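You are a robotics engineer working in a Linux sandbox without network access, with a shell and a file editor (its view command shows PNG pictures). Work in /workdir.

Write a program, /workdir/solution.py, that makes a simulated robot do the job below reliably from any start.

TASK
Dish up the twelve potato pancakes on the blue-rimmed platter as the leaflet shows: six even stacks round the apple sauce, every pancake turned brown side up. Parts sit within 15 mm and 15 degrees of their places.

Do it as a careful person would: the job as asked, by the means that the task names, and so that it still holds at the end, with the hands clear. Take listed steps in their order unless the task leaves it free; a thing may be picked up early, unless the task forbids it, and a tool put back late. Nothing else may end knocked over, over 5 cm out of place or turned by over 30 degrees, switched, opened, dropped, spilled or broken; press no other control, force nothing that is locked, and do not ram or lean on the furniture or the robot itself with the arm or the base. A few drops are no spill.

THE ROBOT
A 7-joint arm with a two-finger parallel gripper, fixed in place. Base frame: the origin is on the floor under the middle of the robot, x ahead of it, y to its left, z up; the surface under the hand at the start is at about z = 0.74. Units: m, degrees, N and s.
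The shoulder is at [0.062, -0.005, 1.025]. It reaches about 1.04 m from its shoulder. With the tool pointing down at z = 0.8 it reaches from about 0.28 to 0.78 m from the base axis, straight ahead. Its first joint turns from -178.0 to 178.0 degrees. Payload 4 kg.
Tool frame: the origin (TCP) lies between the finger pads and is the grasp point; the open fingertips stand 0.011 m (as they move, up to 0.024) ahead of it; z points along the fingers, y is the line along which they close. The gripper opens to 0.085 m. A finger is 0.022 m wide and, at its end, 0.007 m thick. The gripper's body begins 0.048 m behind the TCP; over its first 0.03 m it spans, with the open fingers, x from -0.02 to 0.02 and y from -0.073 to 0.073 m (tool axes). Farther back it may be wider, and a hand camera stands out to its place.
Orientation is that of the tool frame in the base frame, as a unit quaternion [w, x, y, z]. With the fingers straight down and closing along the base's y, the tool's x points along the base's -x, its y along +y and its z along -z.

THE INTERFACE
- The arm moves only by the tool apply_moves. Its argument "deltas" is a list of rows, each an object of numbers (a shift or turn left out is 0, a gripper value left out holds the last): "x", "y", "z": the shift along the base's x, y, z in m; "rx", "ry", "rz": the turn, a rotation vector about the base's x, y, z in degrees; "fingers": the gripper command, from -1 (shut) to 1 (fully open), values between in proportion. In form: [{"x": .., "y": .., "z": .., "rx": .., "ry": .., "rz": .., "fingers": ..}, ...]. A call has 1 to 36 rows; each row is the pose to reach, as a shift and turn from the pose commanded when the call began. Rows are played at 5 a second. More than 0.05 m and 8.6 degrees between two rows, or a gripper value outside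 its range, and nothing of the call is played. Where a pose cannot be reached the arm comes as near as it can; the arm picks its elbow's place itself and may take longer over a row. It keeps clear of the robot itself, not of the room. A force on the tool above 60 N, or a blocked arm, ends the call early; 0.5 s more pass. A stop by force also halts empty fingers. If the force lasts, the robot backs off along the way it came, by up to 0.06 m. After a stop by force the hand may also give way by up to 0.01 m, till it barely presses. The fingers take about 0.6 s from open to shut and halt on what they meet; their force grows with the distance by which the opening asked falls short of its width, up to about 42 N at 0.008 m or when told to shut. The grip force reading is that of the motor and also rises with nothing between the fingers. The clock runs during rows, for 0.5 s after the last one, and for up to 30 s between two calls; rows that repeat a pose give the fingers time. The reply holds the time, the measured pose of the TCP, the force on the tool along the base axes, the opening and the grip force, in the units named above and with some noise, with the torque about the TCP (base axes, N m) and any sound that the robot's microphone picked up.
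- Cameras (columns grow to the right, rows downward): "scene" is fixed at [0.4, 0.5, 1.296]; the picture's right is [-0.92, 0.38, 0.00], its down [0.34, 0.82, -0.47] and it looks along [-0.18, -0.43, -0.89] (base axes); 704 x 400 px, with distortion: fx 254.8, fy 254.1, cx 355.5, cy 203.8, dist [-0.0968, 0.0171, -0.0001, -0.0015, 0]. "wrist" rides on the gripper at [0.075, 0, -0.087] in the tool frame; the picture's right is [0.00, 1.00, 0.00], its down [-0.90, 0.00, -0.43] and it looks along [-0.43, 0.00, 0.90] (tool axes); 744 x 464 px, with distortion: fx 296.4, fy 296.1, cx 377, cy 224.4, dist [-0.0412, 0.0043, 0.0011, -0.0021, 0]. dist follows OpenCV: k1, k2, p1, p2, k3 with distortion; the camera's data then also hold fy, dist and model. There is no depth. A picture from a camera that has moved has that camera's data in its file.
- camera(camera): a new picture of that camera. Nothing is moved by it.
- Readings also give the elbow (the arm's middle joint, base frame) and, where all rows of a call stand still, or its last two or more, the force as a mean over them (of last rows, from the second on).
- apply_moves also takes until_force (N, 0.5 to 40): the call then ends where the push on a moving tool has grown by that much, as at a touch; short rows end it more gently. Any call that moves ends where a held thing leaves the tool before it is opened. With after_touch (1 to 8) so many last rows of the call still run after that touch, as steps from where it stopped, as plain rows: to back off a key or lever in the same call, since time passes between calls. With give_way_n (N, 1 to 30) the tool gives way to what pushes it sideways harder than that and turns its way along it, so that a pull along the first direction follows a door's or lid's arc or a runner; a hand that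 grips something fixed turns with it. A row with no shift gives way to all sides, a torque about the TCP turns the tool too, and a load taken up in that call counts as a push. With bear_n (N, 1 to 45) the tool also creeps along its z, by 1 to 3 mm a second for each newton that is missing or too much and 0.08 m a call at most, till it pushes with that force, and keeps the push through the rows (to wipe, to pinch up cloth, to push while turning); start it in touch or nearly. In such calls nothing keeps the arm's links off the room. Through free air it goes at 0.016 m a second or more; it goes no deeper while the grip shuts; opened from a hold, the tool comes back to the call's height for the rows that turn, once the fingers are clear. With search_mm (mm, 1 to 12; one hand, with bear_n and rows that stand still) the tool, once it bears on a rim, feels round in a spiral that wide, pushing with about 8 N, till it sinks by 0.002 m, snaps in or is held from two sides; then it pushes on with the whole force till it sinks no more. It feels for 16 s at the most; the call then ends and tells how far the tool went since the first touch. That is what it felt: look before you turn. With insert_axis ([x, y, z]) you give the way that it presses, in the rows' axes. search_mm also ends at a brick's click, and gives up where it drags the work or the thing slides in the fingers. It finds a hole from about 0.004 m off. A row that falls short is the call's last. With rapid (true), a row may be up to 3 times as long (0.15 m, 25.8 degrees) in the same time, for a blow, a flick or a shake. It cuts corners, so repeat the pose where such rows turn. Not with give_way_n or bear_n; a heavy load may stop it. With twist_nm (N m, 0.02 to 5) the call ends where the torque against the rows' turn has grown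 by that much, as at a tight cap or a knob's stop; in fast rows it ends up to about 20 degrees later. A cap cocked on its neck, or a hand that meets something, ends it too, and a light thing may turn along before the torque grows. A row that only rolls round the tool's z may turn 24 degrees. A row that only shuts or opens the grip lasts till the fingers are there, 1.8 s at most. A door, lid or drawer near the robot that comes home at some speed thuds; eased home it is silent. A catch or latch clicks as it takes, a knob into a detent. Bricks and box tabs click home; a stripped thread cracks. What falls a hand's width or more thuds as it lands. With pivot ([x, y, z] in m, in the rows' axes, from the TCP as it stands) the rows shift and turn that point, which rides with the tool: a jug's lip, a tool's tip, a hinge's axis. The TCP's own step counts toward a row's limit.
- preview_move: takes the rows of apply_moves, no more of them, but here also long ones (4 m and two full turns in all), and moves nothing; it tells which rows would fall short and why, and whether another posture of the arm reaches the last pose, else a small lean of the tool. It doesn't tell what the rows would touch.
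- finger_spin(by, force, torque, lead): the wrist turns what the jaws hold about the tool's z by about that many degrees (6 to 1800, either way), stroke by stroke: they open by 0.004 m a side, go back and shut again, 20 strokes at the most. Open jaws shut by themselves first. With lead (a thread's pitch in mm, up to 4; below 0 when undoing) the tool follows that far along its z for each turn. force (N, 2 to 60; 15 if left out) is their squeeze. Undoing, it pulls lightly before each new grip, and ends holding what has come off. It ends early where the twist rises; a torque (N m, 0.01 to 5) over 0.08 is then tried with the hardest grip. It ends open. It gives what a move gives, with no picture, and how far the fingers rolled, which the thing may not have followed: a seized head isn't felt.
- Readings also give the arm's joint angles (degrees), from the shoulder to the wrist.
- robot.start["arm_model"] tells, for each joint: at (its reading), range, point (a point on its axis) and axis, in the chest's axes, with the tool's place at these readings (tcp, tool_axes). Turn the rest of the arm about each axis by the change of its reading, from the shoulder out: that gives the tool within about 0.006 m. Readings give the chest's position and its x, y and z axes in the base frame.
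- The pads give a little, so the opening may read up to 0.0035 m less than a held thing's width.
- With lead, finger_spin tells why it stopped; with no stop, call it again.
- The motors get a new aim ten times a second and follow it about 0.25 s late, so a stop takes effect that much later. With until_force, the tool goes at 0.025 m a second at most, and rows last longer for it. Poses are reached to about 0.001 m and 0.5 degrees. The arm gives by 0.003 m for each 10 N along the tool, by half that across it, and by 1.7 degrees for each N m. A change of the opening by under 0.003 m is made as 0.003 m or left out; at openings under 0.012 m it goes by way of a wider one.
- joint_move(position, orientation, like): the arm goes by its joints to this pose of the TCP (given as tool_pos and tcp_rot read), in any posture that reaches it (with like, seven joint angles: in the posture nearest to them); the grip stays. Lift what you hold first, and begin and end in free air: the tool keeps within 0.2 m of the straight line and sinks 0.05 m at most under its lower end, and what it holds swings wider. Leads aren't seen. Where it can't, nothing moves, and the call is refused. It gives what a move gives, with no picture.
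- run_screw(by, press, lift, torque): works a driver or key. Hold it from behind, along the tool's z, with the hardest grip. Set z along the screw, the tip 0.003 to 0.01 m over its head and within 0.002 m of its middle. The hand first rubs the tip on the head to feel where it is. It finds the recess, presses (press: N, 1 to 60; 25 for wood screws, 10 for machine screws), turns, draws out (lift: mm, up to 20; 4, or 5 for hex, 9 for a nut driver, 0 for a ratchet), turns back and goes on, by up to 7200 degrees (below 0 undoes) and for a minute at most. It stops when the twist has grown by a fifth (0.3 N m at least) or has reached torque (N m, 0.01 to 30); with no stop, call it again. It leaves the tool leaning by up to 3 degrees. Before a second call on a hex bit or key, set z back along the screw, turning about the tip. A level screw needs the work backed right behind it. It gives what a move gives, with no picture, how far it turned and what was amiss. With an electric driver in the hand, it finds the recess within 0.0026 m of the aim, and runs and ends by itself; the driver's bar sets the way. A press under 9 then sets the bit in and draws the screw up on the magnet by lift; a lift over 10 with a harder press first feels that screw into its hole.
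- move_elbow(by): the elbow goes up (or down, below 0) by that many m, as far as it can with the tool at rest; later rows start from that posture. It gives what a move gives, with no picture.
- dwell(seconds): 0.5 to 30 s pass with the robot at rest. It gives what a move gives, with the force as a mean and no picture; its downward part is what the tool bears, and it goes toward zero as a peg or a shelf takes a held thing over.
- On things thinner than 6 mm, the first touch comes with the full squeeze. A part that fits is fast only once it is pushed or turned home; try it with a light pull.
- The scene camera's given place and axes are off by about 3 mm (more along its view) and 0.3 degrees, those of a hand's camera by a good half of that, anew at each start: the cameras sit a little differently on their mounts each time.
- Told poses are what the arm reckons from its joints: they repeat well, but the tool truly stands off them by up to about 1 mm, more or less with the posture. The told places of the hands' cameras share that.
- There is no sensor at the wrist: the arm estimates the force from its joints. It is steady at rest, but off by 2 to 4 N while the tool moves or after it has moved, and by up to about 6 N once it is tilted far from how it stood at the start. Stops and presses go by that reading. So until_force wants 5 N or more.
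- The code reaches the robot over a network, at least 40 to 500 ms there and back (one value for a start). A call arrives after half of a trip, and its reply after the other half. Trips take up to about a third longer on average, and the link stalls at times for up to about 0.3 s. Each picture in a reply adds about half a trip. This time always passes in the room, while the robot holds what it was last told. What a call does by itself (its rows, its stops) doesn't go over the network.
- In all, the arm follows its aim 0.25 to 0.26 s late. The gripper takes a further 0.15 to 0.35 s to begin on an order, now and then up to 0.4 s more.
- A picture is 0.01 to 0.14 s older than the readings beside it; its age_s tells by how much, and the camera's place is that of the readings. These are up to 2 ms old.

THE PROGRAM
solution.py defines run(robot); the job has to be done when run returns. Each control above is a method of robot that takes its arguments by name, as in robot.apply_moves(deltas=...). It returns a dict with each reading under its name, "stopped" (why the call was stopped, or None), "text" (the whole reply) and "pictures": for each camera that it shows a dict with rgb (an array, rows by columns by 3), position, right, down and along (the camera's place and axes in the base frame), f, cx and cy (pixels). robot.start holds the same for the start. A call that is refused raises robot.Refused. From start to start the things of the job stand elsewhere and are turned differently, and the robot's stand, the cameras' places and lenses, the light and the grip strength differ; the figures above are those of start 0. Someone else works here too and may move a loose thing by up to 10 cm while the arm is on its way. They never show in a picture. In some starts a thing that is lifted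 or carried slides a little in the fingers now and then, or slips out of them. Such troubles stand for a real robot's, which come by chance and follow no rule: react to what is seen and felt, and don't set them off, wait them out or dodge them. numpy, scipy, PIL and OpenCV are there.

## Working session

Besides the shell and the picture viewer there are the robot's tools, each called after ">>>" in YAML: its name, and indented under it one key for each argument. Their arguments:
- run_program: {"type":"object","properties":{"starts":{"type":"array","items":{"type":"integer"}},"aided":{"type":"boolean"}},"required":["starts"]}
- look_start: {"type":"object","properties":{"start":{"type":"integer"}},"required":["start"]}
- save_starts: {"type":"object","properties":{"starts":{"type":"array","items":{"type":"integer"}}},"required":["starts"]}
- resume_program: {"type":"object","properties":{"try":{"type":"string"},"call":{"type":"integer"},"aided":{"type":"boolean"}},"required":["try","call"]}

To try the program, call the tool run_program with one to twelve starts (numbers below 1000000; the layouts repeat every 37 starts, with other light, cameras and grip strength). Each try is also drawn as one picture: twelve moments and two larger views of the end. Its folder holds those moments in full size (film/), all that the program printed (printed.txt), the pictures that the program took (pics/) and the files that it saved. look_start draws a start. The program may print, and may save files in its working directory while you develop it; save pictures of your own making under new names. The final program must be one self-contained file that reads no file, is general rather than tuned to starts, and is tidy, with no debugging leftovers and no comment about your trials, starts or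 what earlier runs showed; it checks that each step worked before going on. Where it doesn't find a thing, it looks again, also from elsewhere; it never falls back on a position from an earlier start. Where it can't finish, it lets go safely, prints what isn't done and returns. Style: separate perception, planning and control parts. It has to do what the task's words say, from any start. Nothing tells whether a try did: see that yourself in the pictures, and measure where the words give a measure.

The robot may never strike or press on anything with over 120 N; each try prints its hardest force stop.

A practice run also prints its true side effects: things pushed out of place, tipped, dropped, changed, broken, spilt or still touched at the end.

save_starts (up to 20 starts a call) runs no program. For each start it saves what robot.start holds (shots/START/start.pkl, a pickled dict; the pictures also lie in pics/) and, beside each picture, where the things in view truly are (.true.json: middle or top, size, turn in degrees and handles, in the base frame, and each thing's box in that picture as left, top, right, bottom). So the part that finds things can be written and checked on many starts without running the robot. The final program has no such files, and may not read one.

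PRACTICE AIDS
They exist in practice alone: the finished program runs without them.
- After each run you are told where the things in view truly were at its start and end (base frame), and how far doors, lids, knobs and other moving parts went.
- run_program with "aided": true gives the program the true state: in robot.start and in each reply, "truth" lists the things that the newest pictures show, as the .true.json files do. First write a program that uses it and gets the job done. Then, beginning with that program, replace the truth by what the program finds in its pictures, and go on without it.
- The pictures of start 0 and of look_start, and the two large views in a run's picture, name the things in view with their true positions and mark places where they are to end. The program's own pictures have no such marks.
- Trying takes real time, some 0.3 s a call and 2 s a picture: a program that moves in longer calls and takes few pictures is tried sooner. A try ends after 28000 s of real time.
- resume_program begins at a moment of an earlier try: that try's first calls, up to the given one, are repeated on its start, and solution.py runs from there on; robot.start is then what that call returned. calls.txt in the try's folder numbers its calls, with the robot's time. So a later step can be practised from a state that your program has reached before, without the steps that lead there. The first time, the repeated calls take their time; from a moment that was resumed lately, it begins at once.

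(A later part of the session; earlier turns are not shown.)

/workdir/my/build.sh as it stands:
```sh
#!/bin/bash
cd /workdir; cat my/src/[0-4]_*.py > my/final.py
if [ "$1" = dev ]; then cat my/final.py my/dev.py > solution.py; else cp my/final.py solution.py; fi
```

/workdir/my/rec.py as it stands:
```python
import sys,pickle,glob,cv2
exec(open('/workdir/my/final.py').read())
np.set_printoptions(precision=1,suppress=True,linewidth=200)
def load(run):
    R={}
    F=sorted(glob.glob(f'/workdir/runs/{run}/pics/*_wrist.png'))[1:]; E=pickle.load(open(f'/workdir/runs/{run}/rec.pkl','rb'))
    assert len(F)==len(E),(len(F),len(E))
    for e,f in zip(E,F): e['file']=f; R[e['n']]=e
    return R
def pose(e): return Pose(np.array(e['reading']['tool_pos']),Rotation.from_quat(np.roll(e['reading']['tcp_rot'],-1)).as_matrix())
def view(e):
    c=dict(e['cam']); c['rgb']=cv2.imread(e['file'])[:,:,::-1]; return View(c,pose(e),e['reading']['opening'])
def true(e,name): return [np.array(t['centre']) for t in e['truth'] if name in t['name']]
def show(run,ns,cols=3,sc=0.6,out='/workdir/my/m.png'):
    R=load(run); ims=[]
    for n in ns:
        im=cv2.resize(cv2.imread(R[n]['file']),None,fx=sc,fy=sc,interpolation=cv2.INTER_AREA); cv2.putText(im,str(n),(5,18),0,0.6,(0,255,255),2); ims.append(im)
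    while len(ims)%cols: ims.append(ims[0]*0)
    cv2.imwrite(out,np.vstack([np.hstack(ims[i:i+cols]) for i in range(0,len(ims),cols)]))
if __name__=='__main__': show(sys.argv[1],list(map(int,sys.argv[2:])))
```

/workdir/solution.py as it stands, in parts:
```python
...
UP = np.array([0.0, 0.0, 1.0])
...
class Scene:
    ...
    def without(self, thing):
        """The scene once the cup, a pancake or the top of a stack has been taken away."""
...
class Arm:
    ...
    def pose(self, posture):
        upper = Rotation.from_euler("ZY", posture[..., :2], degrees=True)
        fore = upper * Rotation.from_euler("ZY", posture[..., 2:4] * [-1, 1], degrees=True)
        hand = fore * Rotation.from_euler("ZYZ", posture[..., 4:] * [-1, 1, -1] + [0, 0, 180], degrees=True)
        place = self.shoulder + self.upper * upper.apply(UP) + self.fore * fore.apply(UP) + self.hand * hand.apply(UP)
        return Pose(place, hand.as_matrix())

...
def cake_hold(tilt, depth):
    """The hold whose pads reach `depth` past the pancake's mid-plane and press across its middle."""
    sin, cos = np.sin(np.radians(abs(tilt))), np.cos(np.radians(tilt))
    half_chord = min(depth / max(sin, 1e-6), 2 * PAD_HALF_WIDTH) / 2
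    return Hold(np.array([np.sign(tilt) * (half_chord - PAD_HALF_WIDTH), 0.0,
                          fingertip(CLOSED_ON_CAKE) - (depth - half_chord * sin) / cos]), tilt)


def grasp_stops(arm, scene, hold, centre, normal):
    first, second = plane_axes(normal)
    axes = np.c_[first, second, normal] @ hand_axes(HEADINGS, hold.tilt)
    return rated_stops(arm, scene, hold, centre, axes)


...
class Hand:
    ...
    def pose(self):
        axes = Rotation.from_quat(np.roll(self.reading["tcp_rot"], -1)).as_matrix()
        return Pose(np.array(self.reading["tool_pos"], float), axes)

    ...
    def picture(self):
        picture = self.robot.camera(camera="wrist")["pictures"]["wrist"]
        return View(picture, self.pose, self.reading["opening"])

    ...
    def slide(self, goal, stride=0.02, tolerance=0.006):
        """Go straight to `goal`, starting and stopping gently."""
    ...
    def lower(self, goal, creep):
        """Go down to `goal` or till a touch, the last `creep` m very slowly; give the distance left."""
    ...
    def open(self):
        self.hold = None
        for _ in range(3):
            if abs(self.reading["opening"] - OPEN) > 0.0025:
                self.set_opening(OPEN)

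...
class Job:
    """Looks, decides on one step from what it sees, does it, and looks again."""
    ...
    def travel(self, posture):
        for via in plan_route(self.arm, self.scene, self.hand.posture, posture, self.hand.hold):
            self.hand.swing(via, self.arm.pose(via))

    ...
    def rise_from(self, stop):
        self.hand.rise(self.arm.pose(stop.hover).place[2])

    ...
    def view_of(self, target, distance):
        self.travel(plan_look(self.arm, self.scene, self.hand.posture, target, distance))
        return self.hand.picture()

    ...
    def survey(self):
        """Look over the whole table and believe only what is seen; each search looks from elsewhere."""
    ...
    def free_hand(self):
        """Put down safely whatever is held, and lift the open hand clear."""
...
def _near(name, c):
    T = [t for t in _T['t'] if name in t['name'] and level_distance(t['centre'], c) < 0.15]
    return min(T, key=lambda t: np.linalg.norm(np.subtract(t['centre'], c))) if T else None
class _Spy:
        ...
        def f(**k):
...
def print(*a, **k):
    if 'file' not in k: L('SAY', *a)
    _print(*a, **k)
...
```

```bash
cd /workdir; cat > my/probe_grip.py <<'EOF'

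def run(robot):
    job = Job(_Spy(robot)); job.free_hand(); job.survey(); hand = job.hand; sc = job.scene
    cakes = [c for c in sc.pancakes if c.tilt < 3 and c.centre[2] > 0.76]
    profiles = {'A': [0.0498] * 4, 'B': [0.0595, 0.0564, 0.0564, 0.0533, 0.0533, 0.0502, 0.0502, 0.0502], 'C': [0.0525] * 4, 'D': [0.055, 0.055, 0.055, 0.0502, 0.0502, 0.0502]}
    for i, c in enumerate(cakes[:8]):
        name = 'ABCD'[i % 4]; depth = (0.0045, 0.002)[i // 4]
        hand.picture(); job.view_of(c.centre, 0.25); t = _near('fried', c.centre); centre = np.array(t['centre'])
        hold = cake_hold(0.0, depth); st = grasp_stops(job.arm, sc.without(c), hold, centre, UP)
        first = st[np.argmin(st.cost)]
        off = np.abs(np.sum(st.pose.axes[:, :, 1] * first.pose.axes[:, 1], axis=1))
        second = st[np.argmin(st.cost + 10 * off)]
        for g in (first, second):
            job.travel(g.hover); hand.lower(g.pose, 0.0); s = ''
            for k in range(5):
                z0 = hand.pose.place[2]
                r = hand.robot.apply_moves(deltas=[{'fingers': 2 * w / 0.085 - 1} for w in profiles[name]]); ev = '!%.0f' % r['grasp_force'] if r['stopped'] else ''
                if ev: r = hand.robot.apply_moves(deltas=[{'fingers': 2 * profiles[name][-1] / 0.085 - 1}] * 3)
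                r2 = hand.robot.dwell(seconds=0.5); hand.reading = r2; f = (r['grasp_force'] + r2['grasp_force']) / 2
                s += ' %s%.1f/%.1f(%.1f)' % (ev, 1000 * r['opening'], f, 56.5 - 1000 * r['opening'] - f)
                hand.open(); hand.slide(g.pose)
            print(name, depth, s)
            job.rise_from(g)
EOF
my/build.sh dev; cat my/probe_grip.py >> solution.py
```

```text
(no output)
```

>>> run_program:
  starts: [32,0]
  aided: true

```text
start 32: the program ran to its end; ended at 738 s after 435 calls; force stops 0; side effects: cake broken; picture: runs/010_start32/film.png
truly, at the start (base frame, m): round platter middle [0.397, 0.318, 0.748], turned -40.0 degrees; apple sauce cup middle [0.627, 0.338, 0.76], turned -50.0 degrees; fried potato pancake middle [0.078, 0.509, 0.764], turned 155.0 degrees; fried potato pancake middle [0.171, 0.432, 0.764], turned -2.0 degrees; fried potato pancake middle [0.179, 0.559, 0.764], turned 45.0 degrees; fried potato pancake middle [0.238, 0.491, 0.764], turned 92.0 degrees; fried potato pancake middle [0.227, 0.676, 0.759], turned -155.0 degrees; fried potato pancake middle [0.306, 0.55, 0.764], turned -174.0 degrees; fried potato pancake middle [0.488, 0.085, 0.764], turned -123.0 degrees; fried potato pancake middle [0.661, 0.004, 0.746], turned -146.0 degrees; fried potato pancake middle [0.571, 0.207, 0.764], turned 62.0 degrees; fried potato pancake middle [0.615, 0.085, 0.764], turned 18.0 degrees; fried potato pancake middle [0.542, 0.007, 0.764], turned -134.0 degrees; fried potato pancake middle [0.726, 0.106, 0.757], turned 55.0 degrees; draining rack middle [0.209, 0.525, 0.749], turned -49.0 degrees
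truly, at the end (base frame, m): round platter middle [0.397, 0.318, 0.748], turned -40.0 degrees; apple sauce cup middle [0.627, 0.338, 0.76], turned -50.0 degrees; fried potato pancake middle [0.078, 0.509, 0.764], turned 154.0 degrees; fried potato pancake middle [0.17, 0.433, 0.764], turned -6.0 degrees; fried potato pancake middle [0.179, 0.559, 0.764], turned 45.0 degrees; fried potato pancake middle [0.238, 0.491, 0.764], turned 91.0 degrees; fried potato pancake middle [0.226, 0.677, 0.758], turned -155.0 degrees; fried potato pancake middle [0.305, 0.55, 0.764], turned -174.0 degrees; fried potato pancake middle [0.489, 0.086, 0.764], turned -129.0 degrees; fried potato pancake middle [0.661, 0.004, 0.746], turned -146.0 degrees; fried potato pancake middle [0.571, 0.208, 0.764], turned 65.0 degrees; fried potato pancake middle [0.614, 0.085, 0.764], turned 19.0 degrees; fried potato pancake middle [0.543, 0.008, 0.764], turned -140.0 degrees; fried potato pancake middle [0.727, 0.105, 0.756], turned 55.0 degrees; draining rack middle [0.583, 0.117, 0.749], turned -45.0 degrees
A 0.0045  !250.5/1.8(4.2) 48.8/3.2(4.4) 50.5/2.4(3.6) !250.5/1.5(4.5) 49.5/3.0(4.0)
A 0.0045  50.2/4.7(1.6) 50.8/3.8(1.9) 50.8/3.6(2.1) 50.8/3.5(2.2) 50.8/4.3(1.4)
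B 0.0045  !251.2/1.8(3.5) !250.8/1.9(3.8) !250.8/1.9(3.9) 50.2/2.4(3.9) !150.5/2.1(3.9)
B 0.0045  50.8/4.5(1.2) !251.2/1.4(3.8) !250.8/2.2(3.6) 50.2/2.8(3.5) 50.2/2.9(3.4)
C 0.0045  52.5/3.7(0.3) 52.1/3.5(0.9) 53.5/2.3(0.7) 51.2/3.9(1.4) !152.5/2.7(1.3)
C 0.0045  52.5/2.7(1.3) 51.5/3.4(1.6) 51.5/3.2(1.8) 53.1/2.8(0.6) 52.5/2.8(1.2)
D 0.0045  !251.2/1.2(4.1) 50.8/1.8(4.0) !950.8/1.9(3.9) !250.8/1.2(4.5) 50.2/2.0(4.2)
D 0.0045  !250.8/1.4(4.3) !250.5/1.8(4.2) 49.5/3.4(3.6) 49.2/3.0(4.2) 50.8/2.2(3.5)
A 0.002  50.8/3.5(2.2) 50.8/3.9(1.8) 50.8/4.3(1.4) 50.2/4.5(1.8) 50.8/3.6(2.1)
A 0.002  50.8/4.2(1.5) 50.8/3.6(2.1) 50.5/3.9(2.1) 49.5/4.6(2.4) !250.5/1.2(4.8)
B 0.002  50.8/4.6(1.2) 51.2/4.0(1.3) !450.5/4.3(1.7) !351.2/2.3(2.9) !351.2/2.1(3.2)
B 0.002  !251.2/2.9(2.4) !251.2/2.4(2.9) 50.2/4.0(2.3) 49.5/4.1(2.9) !350.8/2.4(3.3)
C 0.002  53.1/2.2(1.1) !253.5/1.3(1.7) 52.8/2.1(1.6) 50.8/3.2(2.5) 53.1/1.8(1.6)
C 0.002  !253.1/1.5(1.9) !152.1/2.5(1.9) !154.5/1.0(1.0) 52.5/2.2(1.8) !150.5/3.4(2.6)
D 0.002  50.2/5.0(1.3) 50.2/5.2(1.1) !851.2/2.5(2.8) !151.2/1.4(3.8) !150.8/2.1(3.6)
D 0.002  !351.2/1.5(3.8) !251.2/1.9(3.4) 50.8/2.1(3.6) !350.5/2.3(3.7) 50.8/2.3(3.4)

start 0: the program crashed; ended at 316 s after 165 calls; force stops 0; side effects: none; picture: runs/010_start0/film.png
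truly, at the start (base frame, m): round platter middle [0.501, 0.201, 0.748], turned -47.0 degrees; apple sauce cup middle [0.714, 0.253, 0.76], turned -38.0 degrees; fried potato pancake middle [0.197, 0.349, 0.764], turned -39.0 degrees; fried potato pancake middle [0.266, 0.292, 0.764], turned 8.0 degrees; fried potato pancake middle [0.253, 0.418, 0.764], turned 55.0 degrees; fried potato pancake middle [0.323, 0.362, 0.764], turned 102.0 degrees; fried potato pancake middle [0.28, 0.546, 0.758], turned 100.0 degrees; fried potato pancake middle [0.38, 0.432, 0.764], turned -164.0 degrees; fried potato pancake middle [0.579, -0.01, 0.764], turned -124.0 degrees; fried potato pancake middle [0.669, -0.102, 0.764], turned 72.0 degrees; fried potato pancake middle [0.635, 0.127, 0.763], turned 56.0 degrees; fried potato pancake middle [0.706, -0.011, 0.764], turned 17.0 degrees; fried potato pancake middle [0.742, 0.159, 0.76], turned 62.0 degrees; fried potato pancake middle [0.813, -0.064, 0.746], turned -36.0 degrees; draining rack middle [0.675, 0.021, 0.749], turned -46.0 degrees
truly, at the end (base frame, m): round platter middle [0.501, 0.201, 0.748], turned -47.0 degrees; apple sauce cup middle [0.714, 0.253, 0.76], turned -38.0 degrees; fried potato pancake middle [0.197, 0.349, 0.764], turned -39.0 degrees; fried potato pancake middle [0.266, 0.292, 0.764], turned 8.0 degrees; fried potato pancake middle [0.252, 0.418, 0.764], turned 57.0 degrees; fried potato pancake middle [0.323, 0.362, 0.764], turned 102.0 degrees; fried potato pancake middle [0.28, 0.547, 0.757], turned 101.0 degrees; fried potato pancake middle [0.38, 0.432, 0.764], turned -164.0 degrees; fried potato pancake middle [0.579, -0.01, 0.764], turned -124.0 degrees; fried potato pancake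 middle [0.671, -0.102, 0.764], turned 76.0 degrees; fried potato pancake middle [0.635, 0.127, 0.763], turned 56.0 degrees; fried potato pancake middle [0.707, -0.012, 0.764], turned 16.0 degrees; fried potato pancake middle [0.743, 0.16, 0.759], turned 61.0 degrees; fried potato pancake middle [0.813, -0.064, 0.746], turned -36.0 degrees; draining rack middle [0.675, 0.021, 0.749], turned -46.0 degrees; pancake platter leaflet middle [0.671, 0.543, 0.873], turned -53.0 degrees
A 0.0045  51.1/3.8(1.6) 51.1/4.0(1.4) 51.1/3.8(1.6) 51.1/4.3(1.0) 51.1/3.5(1.8)
A 0.0045  51.1/3.5(1.8) 51.1/4.0(1.4) 51.1/4.1(1.3) 51.1/4.5(0.9) 51.1/4.2(1.2)
B 0.0045  51.1/4.3(1.1) 51.1/3.8(1.5) 50.8/4.1(1.7) 50.8/4.1(1.6) 50.8/4.3(1.4)
B 0.0045  51.1/3.9(1.5) 51.1/3.3(2.0) 51.1/3.8(1.6) 51.1/3.2(2.2) 51.1/3.5(1.9)
C 0.0045  53.6/2.4(0.5) 53.6/2.5(0.3) 52.5/3.5(0.5) !2053.2/1.6(1.7) !053.2/2.0(1.3)
C 0.0045  53.6/2.3(0.5) 53.2/2.8(0.6) !053.2/2.3(1.0) !252.8/1.3(2.4) 53.2/1.0(2.3)
Traceback (most recent call last):
  File "solution.py", line 1468, in run
    first = st[np.argmin(st.cost)]
               ~~~~~~~~~^^^^^^^^^
ValueError: attempt to get argmin of an empty sequence
```

```bash
cd /workdir; f=runs/009_start22/log.txt; c(){ awk -v a=$1 -v b=$2 '{if($1 ~ /^[0-9]+$/) n=$1} n>=a&&n<=b' $f | cut -c1-${3:-175}; echo; }; c 22 26; c 44 56; c 137 141; c 202 207;  c 255 262 330; c 427 430; c 448 451; c 500 506
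```

```text
22 40s   . swing [0.4188, -0.1542, 1.0833] [-26   0  -3 101   0  64   0] F [-1.8, 1.5, -1.9] op 0.0725 0.1 dq 3 err [0.1 1.  0.7] 
24 42s   . swing [0.6023, -0.061, 1.0827] [-6 22  0 75  0 69  0] F [-2.5, 0.4, -1.9] op 0.0725 0.2 dq 0 err [ 0.1 -0.1  0.1] 
26 45s   . swing [0.4303, 0.058, 1.0825] [  1  -2  -7 104   0  63   0] F [-2.2, 2.4, -1.6] op 0.0725 0.2 dq 8 err [-0.2  0.7 -0.1] 

44 82s   . lower [0.4721, -0.055, 0.7968] [ -9  35  -2 111   2  34 -24] F [-2.0, 1.7, -3.1] op 0.0536 17.8  stopped in row 10: the force on the tool changed by as much 
44 82s SAY Looking again, because the load met something on its way down.
45 84s   . slide [0.4718, -0.0548, 0.8284] [-10  32  -2 110   2  39 -24] F [-2.8, 1.4, -4.8] op 0.0536 18.3  
45 84s plan_release hd -60 cost 0.2 [ 497.  -274.9  796. ] (0.0s)
46 88s   . slide [0.4969, -0.2748, 0.8403] [-28  40   6  89  -5  51 -24] F [-4.6, 1.0, -4.1] op 0.0536 17.6  
48 91s   . lower [0.497, -0.2752, 0.8015] [-29  43   6  91  -6  46 -23] F [-3.0, 0.4, -1.7] op 0.0536 17.5  stopped in row 14: the force on the tool changed by as much 
49 93s   . set_opening [0.4971, -0.2752, 0.8013] [-29  43   6  91  -6  46 -23] F [-2.5, 1.2, -0.8] op 0.0722 0.0  
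50 95s   . slide [0.497, -0.2747, 0.8409] [-29  40   6  89  -6  51 -23] F [-1.4, 1.6, -3.2] op 0.0722 0.2  
51 97s   . slide [0.4971, -0.2749, 0.858] [-28  38   6  88  -5  53 -24] F [-5.3, 1.8, -3.3] op 0.0722 0.0  
52 99s   . swing [0.4347, -0.3523, 1.0827] [-44  17   0  81   0  67   0] F [-2.3, 2.5, -2.4] op 0.0722 0.1 dq 0 err [ 0.1 -0.3  0.1] 
54 101s   . swing [0.4184, -0.1551, 1.0833] [-26   0  -3 101   0  63   0] F [-0.2, 0.2, -1.1] op 0.0722 0.0 dq 3 err [-0.3  0.1  0.7] 
56 104s   . swing [0.6019, -0.0605, 1.0824] [-7 21  0 75  0 68  0] F [-3.9, 0.1, 0.8] op 0.0722 0.1 dq 0 err [-0.3  0.4 -0.2] 

137 256s platter_has_moved False (0.0s)
137 256s fit_in_hand [-2.4  2.3 -0.2] true [-0.6  0.3  1.4] tilt 0 (0.0s)
137 256s plan_release hd 20 cost 1.6 [549.2 -16.6 773.3] (0.0s)
138 258s   . swing [0.5488, -0.0169, 0.8369] [ 0 44  0 82  4 64 18] F [-3.1, 0.0, -0.5] op 0.0514 3.5 dq 0 err [-0.4 -0.3 -0.4] 
139 258s platter_has_moved False (0.0s)
139 258s fit_in_hand [-1.9  1.7 -0.5] true [-0.2 -0.3  0.8] tilt 1 (0.0s)
140 260s   . lower [0.5496, -0.0166, 0.7873] [ 0 49  0 83  4 59 17] F [-3.4, 1.3, 0.4] op 0.05 0.1  stopped in row 11: the held thing left the tool; the command
140 260s SAY Looking again, because the load slipped out of the fingers.
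141 262s   . set_opening [0.5494, -0.0166, 0.787] [ 0 49  0 84  4 59 17] F [-2.6, 1.4, 0.8] op 0.0722 0.0  

202 380s find_food cup None
      [ 566.4 -429.6  756.7] L1 B tilt 25 mis 0.05 err [0.4 0.4 1.7] tilt 23
      [ 467.3 -471.8  746. ] L1 B tilt 0 mis 0.08 err [0.3 0.2 0. ] tilt 0
      [ 446.3 -358.   764. ] L1 P tilt 0 mis 0.12 err [0.3 1.  0. ] tilt 180 (0.5s)
202 380s plan_pancake hd 94 tilt 6 holdtilt -20 cost 0.8 platter [ 565.4 -435.6  774.9] (0.2s)
203 388s   . swing [0.5659, -0.4352, 0.836] [-45  61  -3  45  -4  75 138] F [-2.5, 1.0, -1.4] op 0.0722 0.0 dq 3 err [ 0.5  0.4 -0.2] 
204 391s   . lower [0.5652, -0.4356, 0.7918] [-44  64  -2  48  -5  69 139] F [-3.0, 0.2, 1.2] op 0.0722 0.1  
205 391s lies_as_believed True (0.0s)
206 395s   . lower [0.5652, -0.436, 0.7757] [-45  65  -2  48  -5  68 140] F [-3.4, 0.5, -0.7] op 0.0722 0.0  
207 397s   . set_opening [0.5652, -0.4358, 0.7754] [-45  65  -2  48  -5  68 140] F [-2.1, 1.5, -2.5] op 0.05 0.1  stopped in row 4: the held thing left the tool; the commande

255 493s   . set_opening [0.3519, -0.2745, 0.7818] [-73  55   0 100 -45  66 -23] F [-3.0, -0.4, 0.6] op 0.0514 4.3  
256 493s fit_in_hand [-0.5 -0.9  2.3] true [-0.  -0.4  0.8] tilt 180 (0.0s)
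257 495s   . slide [0.3515, -0.2747, 0.8354] [-73  48   1 101 -43  71 -27] F [-2.6, 0.0, -3.7] op 0.0511 4.1  
257 495s plan_release hd 50 cost 1.5 [ 356.2 -293.   788.5] (0.0s)
257 495s REFUSED joint_move it found no way there; nothing moved {'position': [0.356199842209459, -0.2929635828429785, 0.8335166445903149], 'orientation': [-0.22395355831314767, 0.7685925933281749, 0.3584006122701378, 0.48026995567528563], 'like': [-76.94885917765728, 59.09469419425912, 0.0, 90.66380636851005, -46.25368529061322
258 503s   . slide [0.3554, -0.2904, 0.8333] [ -58   63   30   90  -60  102 -168] F [-2.9, 0.1, -2.5] op 0.0511 3.4  
259 505s   . slide [0.3552, -0.2906, 0.8327] [ -48   70   52   92  -71  117 -175] F [-2.8, 0.9, -3.7] op 0.0511 3.9  
260 506s   . slide [0.3535, -0.2887, 0.8322] [ -48   70   52   93  -71  117 -175] F [-2.0, -1.8, -3.7] op 0.0511 3.6  
261 507s   . slide [0.3531, -0.2882, 0.8314] [ -48   71   52   93  -71  117 -176] F [-0.7, 0.5, -2.3] op 0.0511 3.5  
261 507s SAY Looking again, because the arm fell short of a pose.
261 507s plan_release hd 230 cost 1.8 [ 351.6 -298.4  783.3] (0.0s)
262 511s   . swing [0.3526, -0.2895, 0.8385] [ -58   60   30   92  -58   99 -114] F [-2.8, 0.6, -1.8] op 0.0511 4.0 dq 1 err [-0.2 -0.2  0.3] 

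427 830s find_food cup None
      [ 358.9 -292.3  764. ] L1 P tilt 0 mis 0.17 err [ 0.9 -0.3  0. ] tilt 180
      [ 469.7 -311.5  764. ] L1 B tilt 0 mis 0.07 err [ 0.7 -0.5  0. ] tilt 0 (0.1s)
427 830s plan_pancake hd 260 tilt 10 holdtilt -10 cost 2.3 platter [ 469.2 -314.7  782.2] (0.5s)
428 834s   . swing [0.4697, -0.3145, 0.8364] [-41  44   2  83 -11  59 -51] F [-4.2, -1.3, -2.2] op 0.0722 0.1 dq 2 err [0.5 0.2 0.2] 
429 835s   . lower [0.4684, -0.315, 0.8267] [-42  45   2  83 -12  58 -50] F [-3.0, 0.9, -2.2] op 0.0722 0.0  stopped in row 4: the force on the tool changed by as much a
429 835s SAY Looking again, because the fingers met something on their way down.
430 837s   . slide [0.4691, -0.3147, 0.8583] [-42  42   2  82 -12  62 -51] F [-4.4, -1.1, -1.7] op 0.0722 0.1  

448 865s find_food cup None
      [494.3 285.5 764. ] L1 P tilt 0 mis 0.20 err [0.3 1.5 0. ] tilt 180 (0.1s)
448 865s plan_pancake hd 120 tilt 50 holdtilt -50 cost 2.7 TURN [490.2 292.7 781.3] (0.1s)
449 869s   . swing [0.4899, 0.2925, 0.8355] [58 58  1 75 43 80 41] F [-3.5, 1.1, 1.0] op 0.0722 0.2 dq 1 err [-0.3 -0.2  0.2] 
450 871s   . lower [0.4905, 0.2926, 0.7977] [58 62  1 75 43 77 39] F [-1.8, 2.7, 0.7] op 0.0722 0.1  
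451 871s lies_as_believed True (0.0s)

500 960s   . slide [0.3527, -0.2975, 0.8345] [-76  48   1 103 -49  67 -28] F [-2.8, 0.7, -3.7] op 0.0511 4.1  
500 960s plan_release hd 220 cost 1.4 [ 357.5 -311.6  788.5] (0.0s)
501 965s   . swing [0.3556, -0.3037, 0.8335] [-46  47   0  82   0  76 -92] F [-5.2, -0.3, -3.3] op 0.0511 4.6 dq 1 err [ 0.8  0.4 -0.4] 
502 966s   . swing [0.3559, -0.3063, 0.834] [ -36   49   -1   81   16   79 -113] F [-4.4, 0.4, -1.4] op 0.0511 4.0 dq 2 err [0.2 0.3 0.2] 
503 969s   . swing [0.3581, -0.3117, 0.8336] [ -12   60    4   89   45   82 -153] F [-6.3, 1.9, -1.8] op 0.0511 4.0 dq 4 err [ 0.6 -0.1  0.1] 
504 969s fit_in_hand [ 3.1  0.9 -6. ] true [0.7 0.2 1.6] tilt 66 (0.0s)
505 971s   . lower [0.358, -0.3116, 0.8266] [ -12   60    4   88   45   82 -153] F [-4.0, 2.1, -0.5] op 0.0511 3.8  stopped in row 3: the force on the tool changed by as much 
505 971s SAY Looking again, because the load met something on its way down.
505 971s plan_release hd 230 cost 1.7 [ 351.3 -318.7  783.3] (0.0s)
506 974s   . swing [0.3555, -0.3152, 0.8297] [ -32   51    4   79   16   80 -111] F [-4.5, -0.1, -2.5] op 0.0511 4.2 dq 1 err [-0.1 -0.3 -0.3] 
```

```bash
cd /workdir; cat > my/crop.py <<'EOF'
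import sys
exec(open('/workdir/my/rec.py').read().split("if __name__")[0])
ims=[]
for a in sys.argv[1:]:
    run,ns=a.split(':'); R=load(run)
    for n in map(int,ns.split(',')):
        im=cv2.imread(R[n]['file'])[130:400,220:530]; im=cv2.resize(im,None,fx=1.2,fy=1.2); cv2.putText(im,run[4:]+' '+str(n),(5,18),0,0.6,(0,255,255),2); ims.append(im)
while len(ims)%4: ims.append(ims[0]*0)
cv2.imwrite('/workdir/my/m.png',np.vstack([np.hstack(ims[i:i+4]) for i in range(0,len(ims),4)]))
EOF
python3 my/crop.py 009_start32:441,473,478 009_start22:205,202 009_start0:145,149,424; awk '{if($1 ~ /^[0-9]+$/) n=$1} n>=436&&n<=438' runs/009_start32/log.txt | cut -c1-150;  awk '{if($1 ~ /^[0-9]+$/) n=$1} n>=506&&n<=530' runs/009_start32/log.txt | grep -v "swing\|find_rack"| cut -c1-150 | head -40
```

```text
437 795s   . slide [0.2667, 0.4884, 0.9139] [63 31 -2 91 -4 49 28] F [-2.2, 0.4, -0.1] op 0.0729 0.0  
438 795s find_food cup None
      [210.3 529.2 764. ] L1 B tilt 0 mis 0.08 err [-0.7  1.2  0. ] tilt 0 (0.1s)
438 795s plan_pancake hd 100 tilt 10 holdtilt -10 cost 2.3 platter [209.8 532.4 782.2] (0.4s)
506 905s   . set_opening [0.6161, 0.0789, 0.7802] [-15  66  -1  67 -44  78 -44] F [-1.0, -0.9, 1.1] op 0.0719 0.0  
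507 907s   . slide [0.6163, 0.0785, 0.858] [-15  59  -1  67 -44  82 -49] F [-0.6, -0.5, -1.5] op 0.0719 0.1  
517 918s find_platter [397.4 319.3 746. ] err [0.4 1.3] (0.0s)
517 918s find_food cup [396.5 320.  766. ] err [-0.5  1. ]
      [619.   86.9 753.7] L1 P tilt 18 mis 0.26 err [  5.   -2.1 -10.3] tilt 180
      [461.3 268.4 764. ] L2 B tilt 0 mis 0.22 err [1.3 0.4 0. ] tilt 0
      [384.4 238.9 764. ] L2 B tilt 0 mis 0.12 err [0.4 1.9 0. ] tilt 0
      [320.8 291.4 764. ] L2 B tilt 0 mis 0.08 err [0.8 1.4 0. ] tilt 0
      [334.3 371.5 764. ] L2 B tilt 0 mis 0.13 err [-0.7  1.5  0. ] tilt 0
      [467.3 349.4 752. ] L1 B tilt 0 mis 0.10 err [-0.7  2.4  0. ] tilt 0
      [409.5 398.9 764. ] L2 B tilt 0 mis 0.13 err [0.5 1.9 0. ] tilt 0 (1.7s)
520 926s   . slide [0.4313, 0.2658, 0.9458] [ 34  20   0 104  -2  47  10] F [0.1, 1.7, 0.3] op 0.0719 0.0  
521 926s find_platter [397.2 318.8 746. ] err [0.2 0.8] (0.0s)
521 926s find_food cup [396.2 319.5 766. ] err [-0.8  0.5]
      [461.1 269.1 764. ] L2 B tilt 0 mis 0.20 err [1.1 1.1 0. ] tilt 0
      [383.8 238.6 764. ] L2 B tilt 0 mis 0.07 err [-0.2  1.6  0. ] tilt 0
      [333.7 370.8 764. ] L2 B tilt 0 mis 0.07 err [-1.3  0.8  0. ] tilt 0
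      [320.6 290.7 764. ] L2 B tilt 0 mis 0.06 err [0.6 0.7 0. ] tilt 0
      [409.1 398.4 764. ] L2 B tilt 0 mis 0.08 err [0.1 1.4 0. ] tilt 0
      [467.1 348.5 752. ] L1 B tilt 0 mis 0.04 err [-0.9  1.5  0. ] tilt 0 (0.2s)
524 931s   . slide [0.5754, 0.0021, 0.8887] [-12  27  -7 111 -26  23  54] F [-1.0, 1.6, -1.9] op 0.0719 0.1  
525 931s find_food cup None
      [616.2  90.5 758.4] L1 P tilt 29 mis 0.16 err [ 2.2  1.5 -5.6] tilt 180 (0.1s)
525 931s plan_pancake None (0.1s)
525 931s SAY Looking again, because no way to take hold.
```

View /workdir/my/m.png

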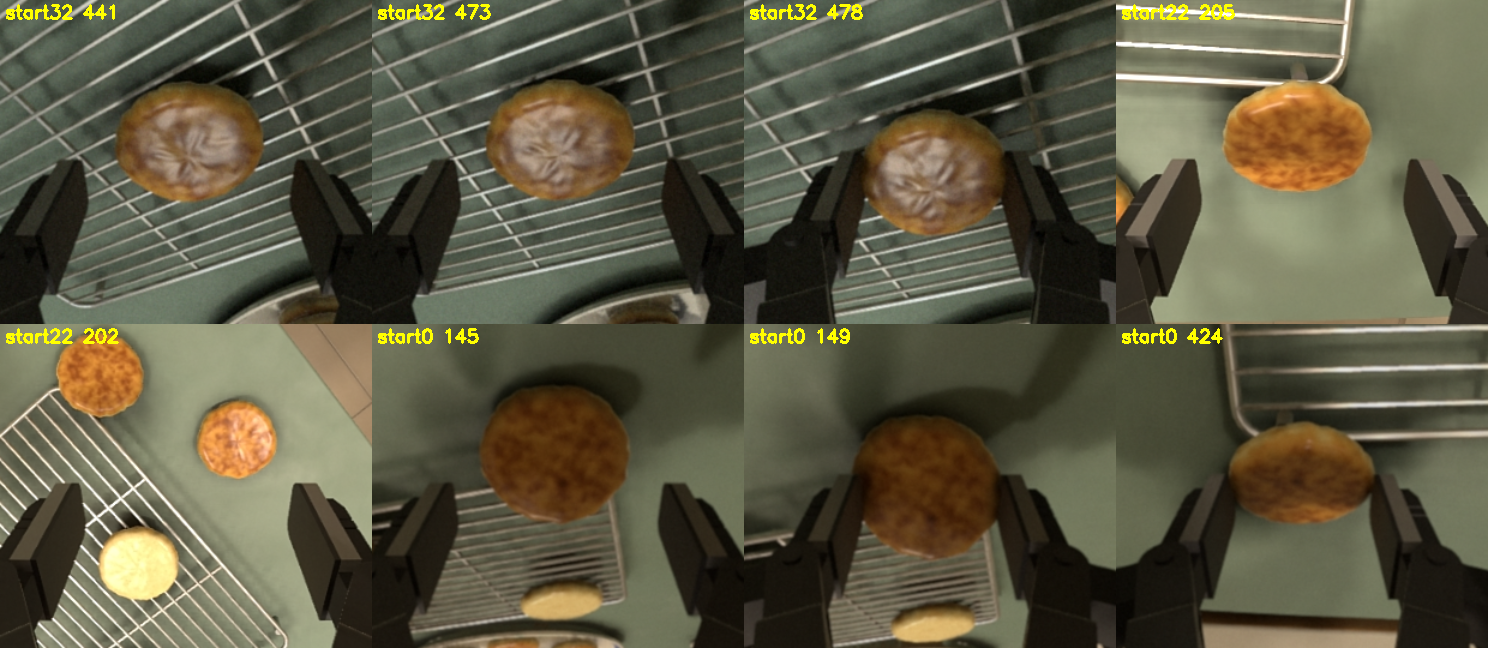

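```bash
cd /workdir; c(){ awk -v a=$2 -v b=$3 '{if($1 ~ /^[0-9]+$/) n=$1} n>=a&&n<=b' runs/$1/log.txt | cut -c1-${4:-150}; echo; }; c 009_start0 162 170 | grep -v swing;  c 009_start22 658 672 | grep -v "swing\|find_rack"; grep -h -B1 REFUSED runs/009*/log.txt | grep REFUSED | sed -E 's/.*like.: //' | python3 -c "
import sys,numpy as np
for l in sys.stdin: print(np.round(eval(l.strip()[:-1])))"
```

```text
162 335s find_platter [501.9 199.8 746. ] err [ 0.9 -1.2] (0.0s)
162 335s find_rack [674.9  18.8 740. ] err  (0.5s)
162 335s find_rack [290.9 387.8 740. ] err [ 1.9 -1.2] (0.5s)
162 335s find_food cup [501.6 199.6 766. ] err [ 0.6 -1.4]
      [813.6 -65.8 746. ] L1 B tilt 0 mis 0.12 err [ 0.6 -1.8  0. ] tilt 0
      [706.6 -12.4 764. ] L1 P tilt 0 mis 0.18 err [ 0.6 -1.4  0. ] tilt 180
      [579.8 -10.8 764. ] L1 P tilt 0 mis 0.17 err [ 0.8 -0.8  0. ] tilt 180
      [382.6 428.5 764. ] L1 P tilt 0 mis 0.21 err [ 1.6 -1.5  0. ] tilt 180
      [267.4 290.2 764. ] L1 P tilt 0 mis 0.15 err [ 1.4 -0.8  0. ] tilt 180
      [535.1 272.2 752. ] L1 B tilt 0 mis 0.09 err [ 1.1 -1.8  0. ] tilt 0
      [550.8 134.3 752. ] L1 B tilt 0 mis 0.17 err [ 0.8 -0.7  0. ] tilt 0
      [282.5 540.3 758.1] L1 B tilt 29 mis 0.08 err [ 2.5 -3.7  1.1] tilt 29
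      [470.4 124.7 752. ] L1 B tilt 0 mis 0.11 err [ 0.4 -0.3  0. ] tilt 0
      [454.3 264.  752. ] L1 B tilt 0 mis 0.11 err [ 1.3 -1.   0. ] tilt 0
      [422.2 190.9 752. ] L1 B tilt 0 mis 0.16 err [ 0.2 -0.1  0. ] tilt 0
      [255.9 416.7 764. ] L1 P tilt 0 mis 0.15 err [ 1.9 -1.3  0. ] tilt 180 (2.9s)
165 344s   . slide [0.5157, 0.1393, 0.946] [ 16  22   0 100  -2  49   9] F [-0.9, -0.3, -1.2] op 0.0728 0.1  
166 344s find_platter [501.7 200.1 746. ] err [ 0.7 -0.9] (0.0s)
166 344s find_food cup [501.2 200.3 766. ] err [ 0.2 -0.7]
      [534.7 272.5 752. ] L1 B tilt 0 mis 0.09 err [ 0.7 -1.5  0. ] tilt 0
      [550.4 135.5 752. ] L1 B tilt 0 mis 0.18 err [0.4 0.5 0. ] tilt 0
      [470.5 125.3 752. ] L1 B tilt 0 mis 0.07 err [0.5 0.3 0. ] tilt 0
      [421.9 191.2 752. ] L1 B tilt 0 mis 0.05 err [-0.1  0.2  0. ] tilt 0
      [454.2 264.3 752. ] L1 B tilt 0 mis 0.06 err [ 1.2 -0.7  0. ] tilt 0 (0.3s)
169 351s   . slide [0.7588, -0.1214, 0.8925] [-11  52   0  56  -1  57   6] F [-0.4, -1.3, -2.5] op 0.0728 0.2  
170 351s find_food cup None
      [707.7 -11.3 764. ] L1 P tilt 0 mis 0.14 err [ 1.7 -0.3  0. ] tilt 180
      [813.6 -64.1 746. ] L1 B tilt 0 mis 0.07 err [ 0.6 -0.1  0. ] tilt 0
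      [917.7 -79.4 757.4] L1 P tilt 101 mis 0.45 err [104.7 -15.4  11.4] tilt 0 (0.3s)
170 351s plan_pancake hd -30 tilt 20 holdtilt 20 cost 2.5 platter [811.7 -63.  765.1] (0.2s)

666 1273s REFUSED joint_move it found no way there; nothing moved {'position': [0.2639468161538923, -0.20422553658535444, 1.0825522200909146], 'orient
667 1279s   . slide [0.2647, -0.2045, 1.083] [  6 -20  35 114  16  68 -21] F [-1.9, 1.9, 0.1] op 0.0722 0.1  
668 1279s find_platter [472.2 -55.4 746. ] err [2.2 0.6] (0.1s)
668 1279s find_food cup [473.1 -54.3 766. ] err [ 1.1 -0.3]
      [ 467.3 -135.8  764. ] L2 B tilt 0 mis 0.18 err [1.3 0.2 0. ] tilt 0
      [540.4 -98.6 764. ] L2 B tilt 0 mis 0.24 err [ 2.4 -0.6  0. ] tilt 0
      [397.4 -90.  764. ] L2 B tilt 0 mis 0.19 err [1.4 0.  0. ] tilt 0
      [545.3 -17.4 764. ] L2 B tilt 0 mis 0.24 err [2.3 0.6 0. ] tilt 0
      [405.7  -9.3 752. ] L1 B tilt 0 mis 0.41 err [2.7 0.7 0. ] tilt 0
      [479.3  22.  764. ] L2 B tilt 0 mis 0.27 err [1.3 2.  0. ] tilt 0 (2.7s)
671 1288s   . slide [0.4521, -0.113, 0.947] [-15  14   4 112  -4  45  12] F [-3.7, 3.4, -0.7] op 0.0722 0.1  
672 1288s find_platter [471.  -54.9 746. ] err [1.  1.1] (0.0s)
672 1288s find_food cup [471.8 -53.4 766. ] err [-0.2  0.6]
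      [ 466.5 -135.3  764. ] L2 B tilt 0 mis 0.18 err [0.5 0.7 0. ] tilt 0
      [539.5 -98.1 764. ] L2 B tilt 0 mis 0.13 err [ 1.5 -0.1  0. ] tilt 0
      [392.7 -88.2 752. ] L1 B tilt 0 mis 0.13 err [-3.3  3.8  0. ] tilt 0
      [543.9 -16.9 764. ] L2 B tilt 0 mis 0.15 err [0.9 1.1 0. ] tilt 0
      [405.9  -9.5 752. ] L1 B tilt 0 mis 0.07 err [2.9 0.5 0. ] tilt 0
      [479.3  22.4 764. ] L2 B tilt 0 mis 0.15 err [1.3 2.4 0. ] tilt 0 (0.2s)

[-32.  64.   0.  77. -57.  83. 144.]
[ 26.  67.   0.  74. -59.  88. 145.]
[-77.  59.   0.  91. -46.  84. 156.]
[ -8.  62.   0.  81. -61.  79. 144.]
[  68.   59.    0.   90.   45.   85. -156.]
[-45. -14.   0. 113.   0.  66.   0.]
[-50. -15.   0. 112.   0.  72.   0.]
[-57.  -9.   0. 110.   0.  64.   0.]
[ 41.  65.   0.  74. -66.  76. 137.]
```

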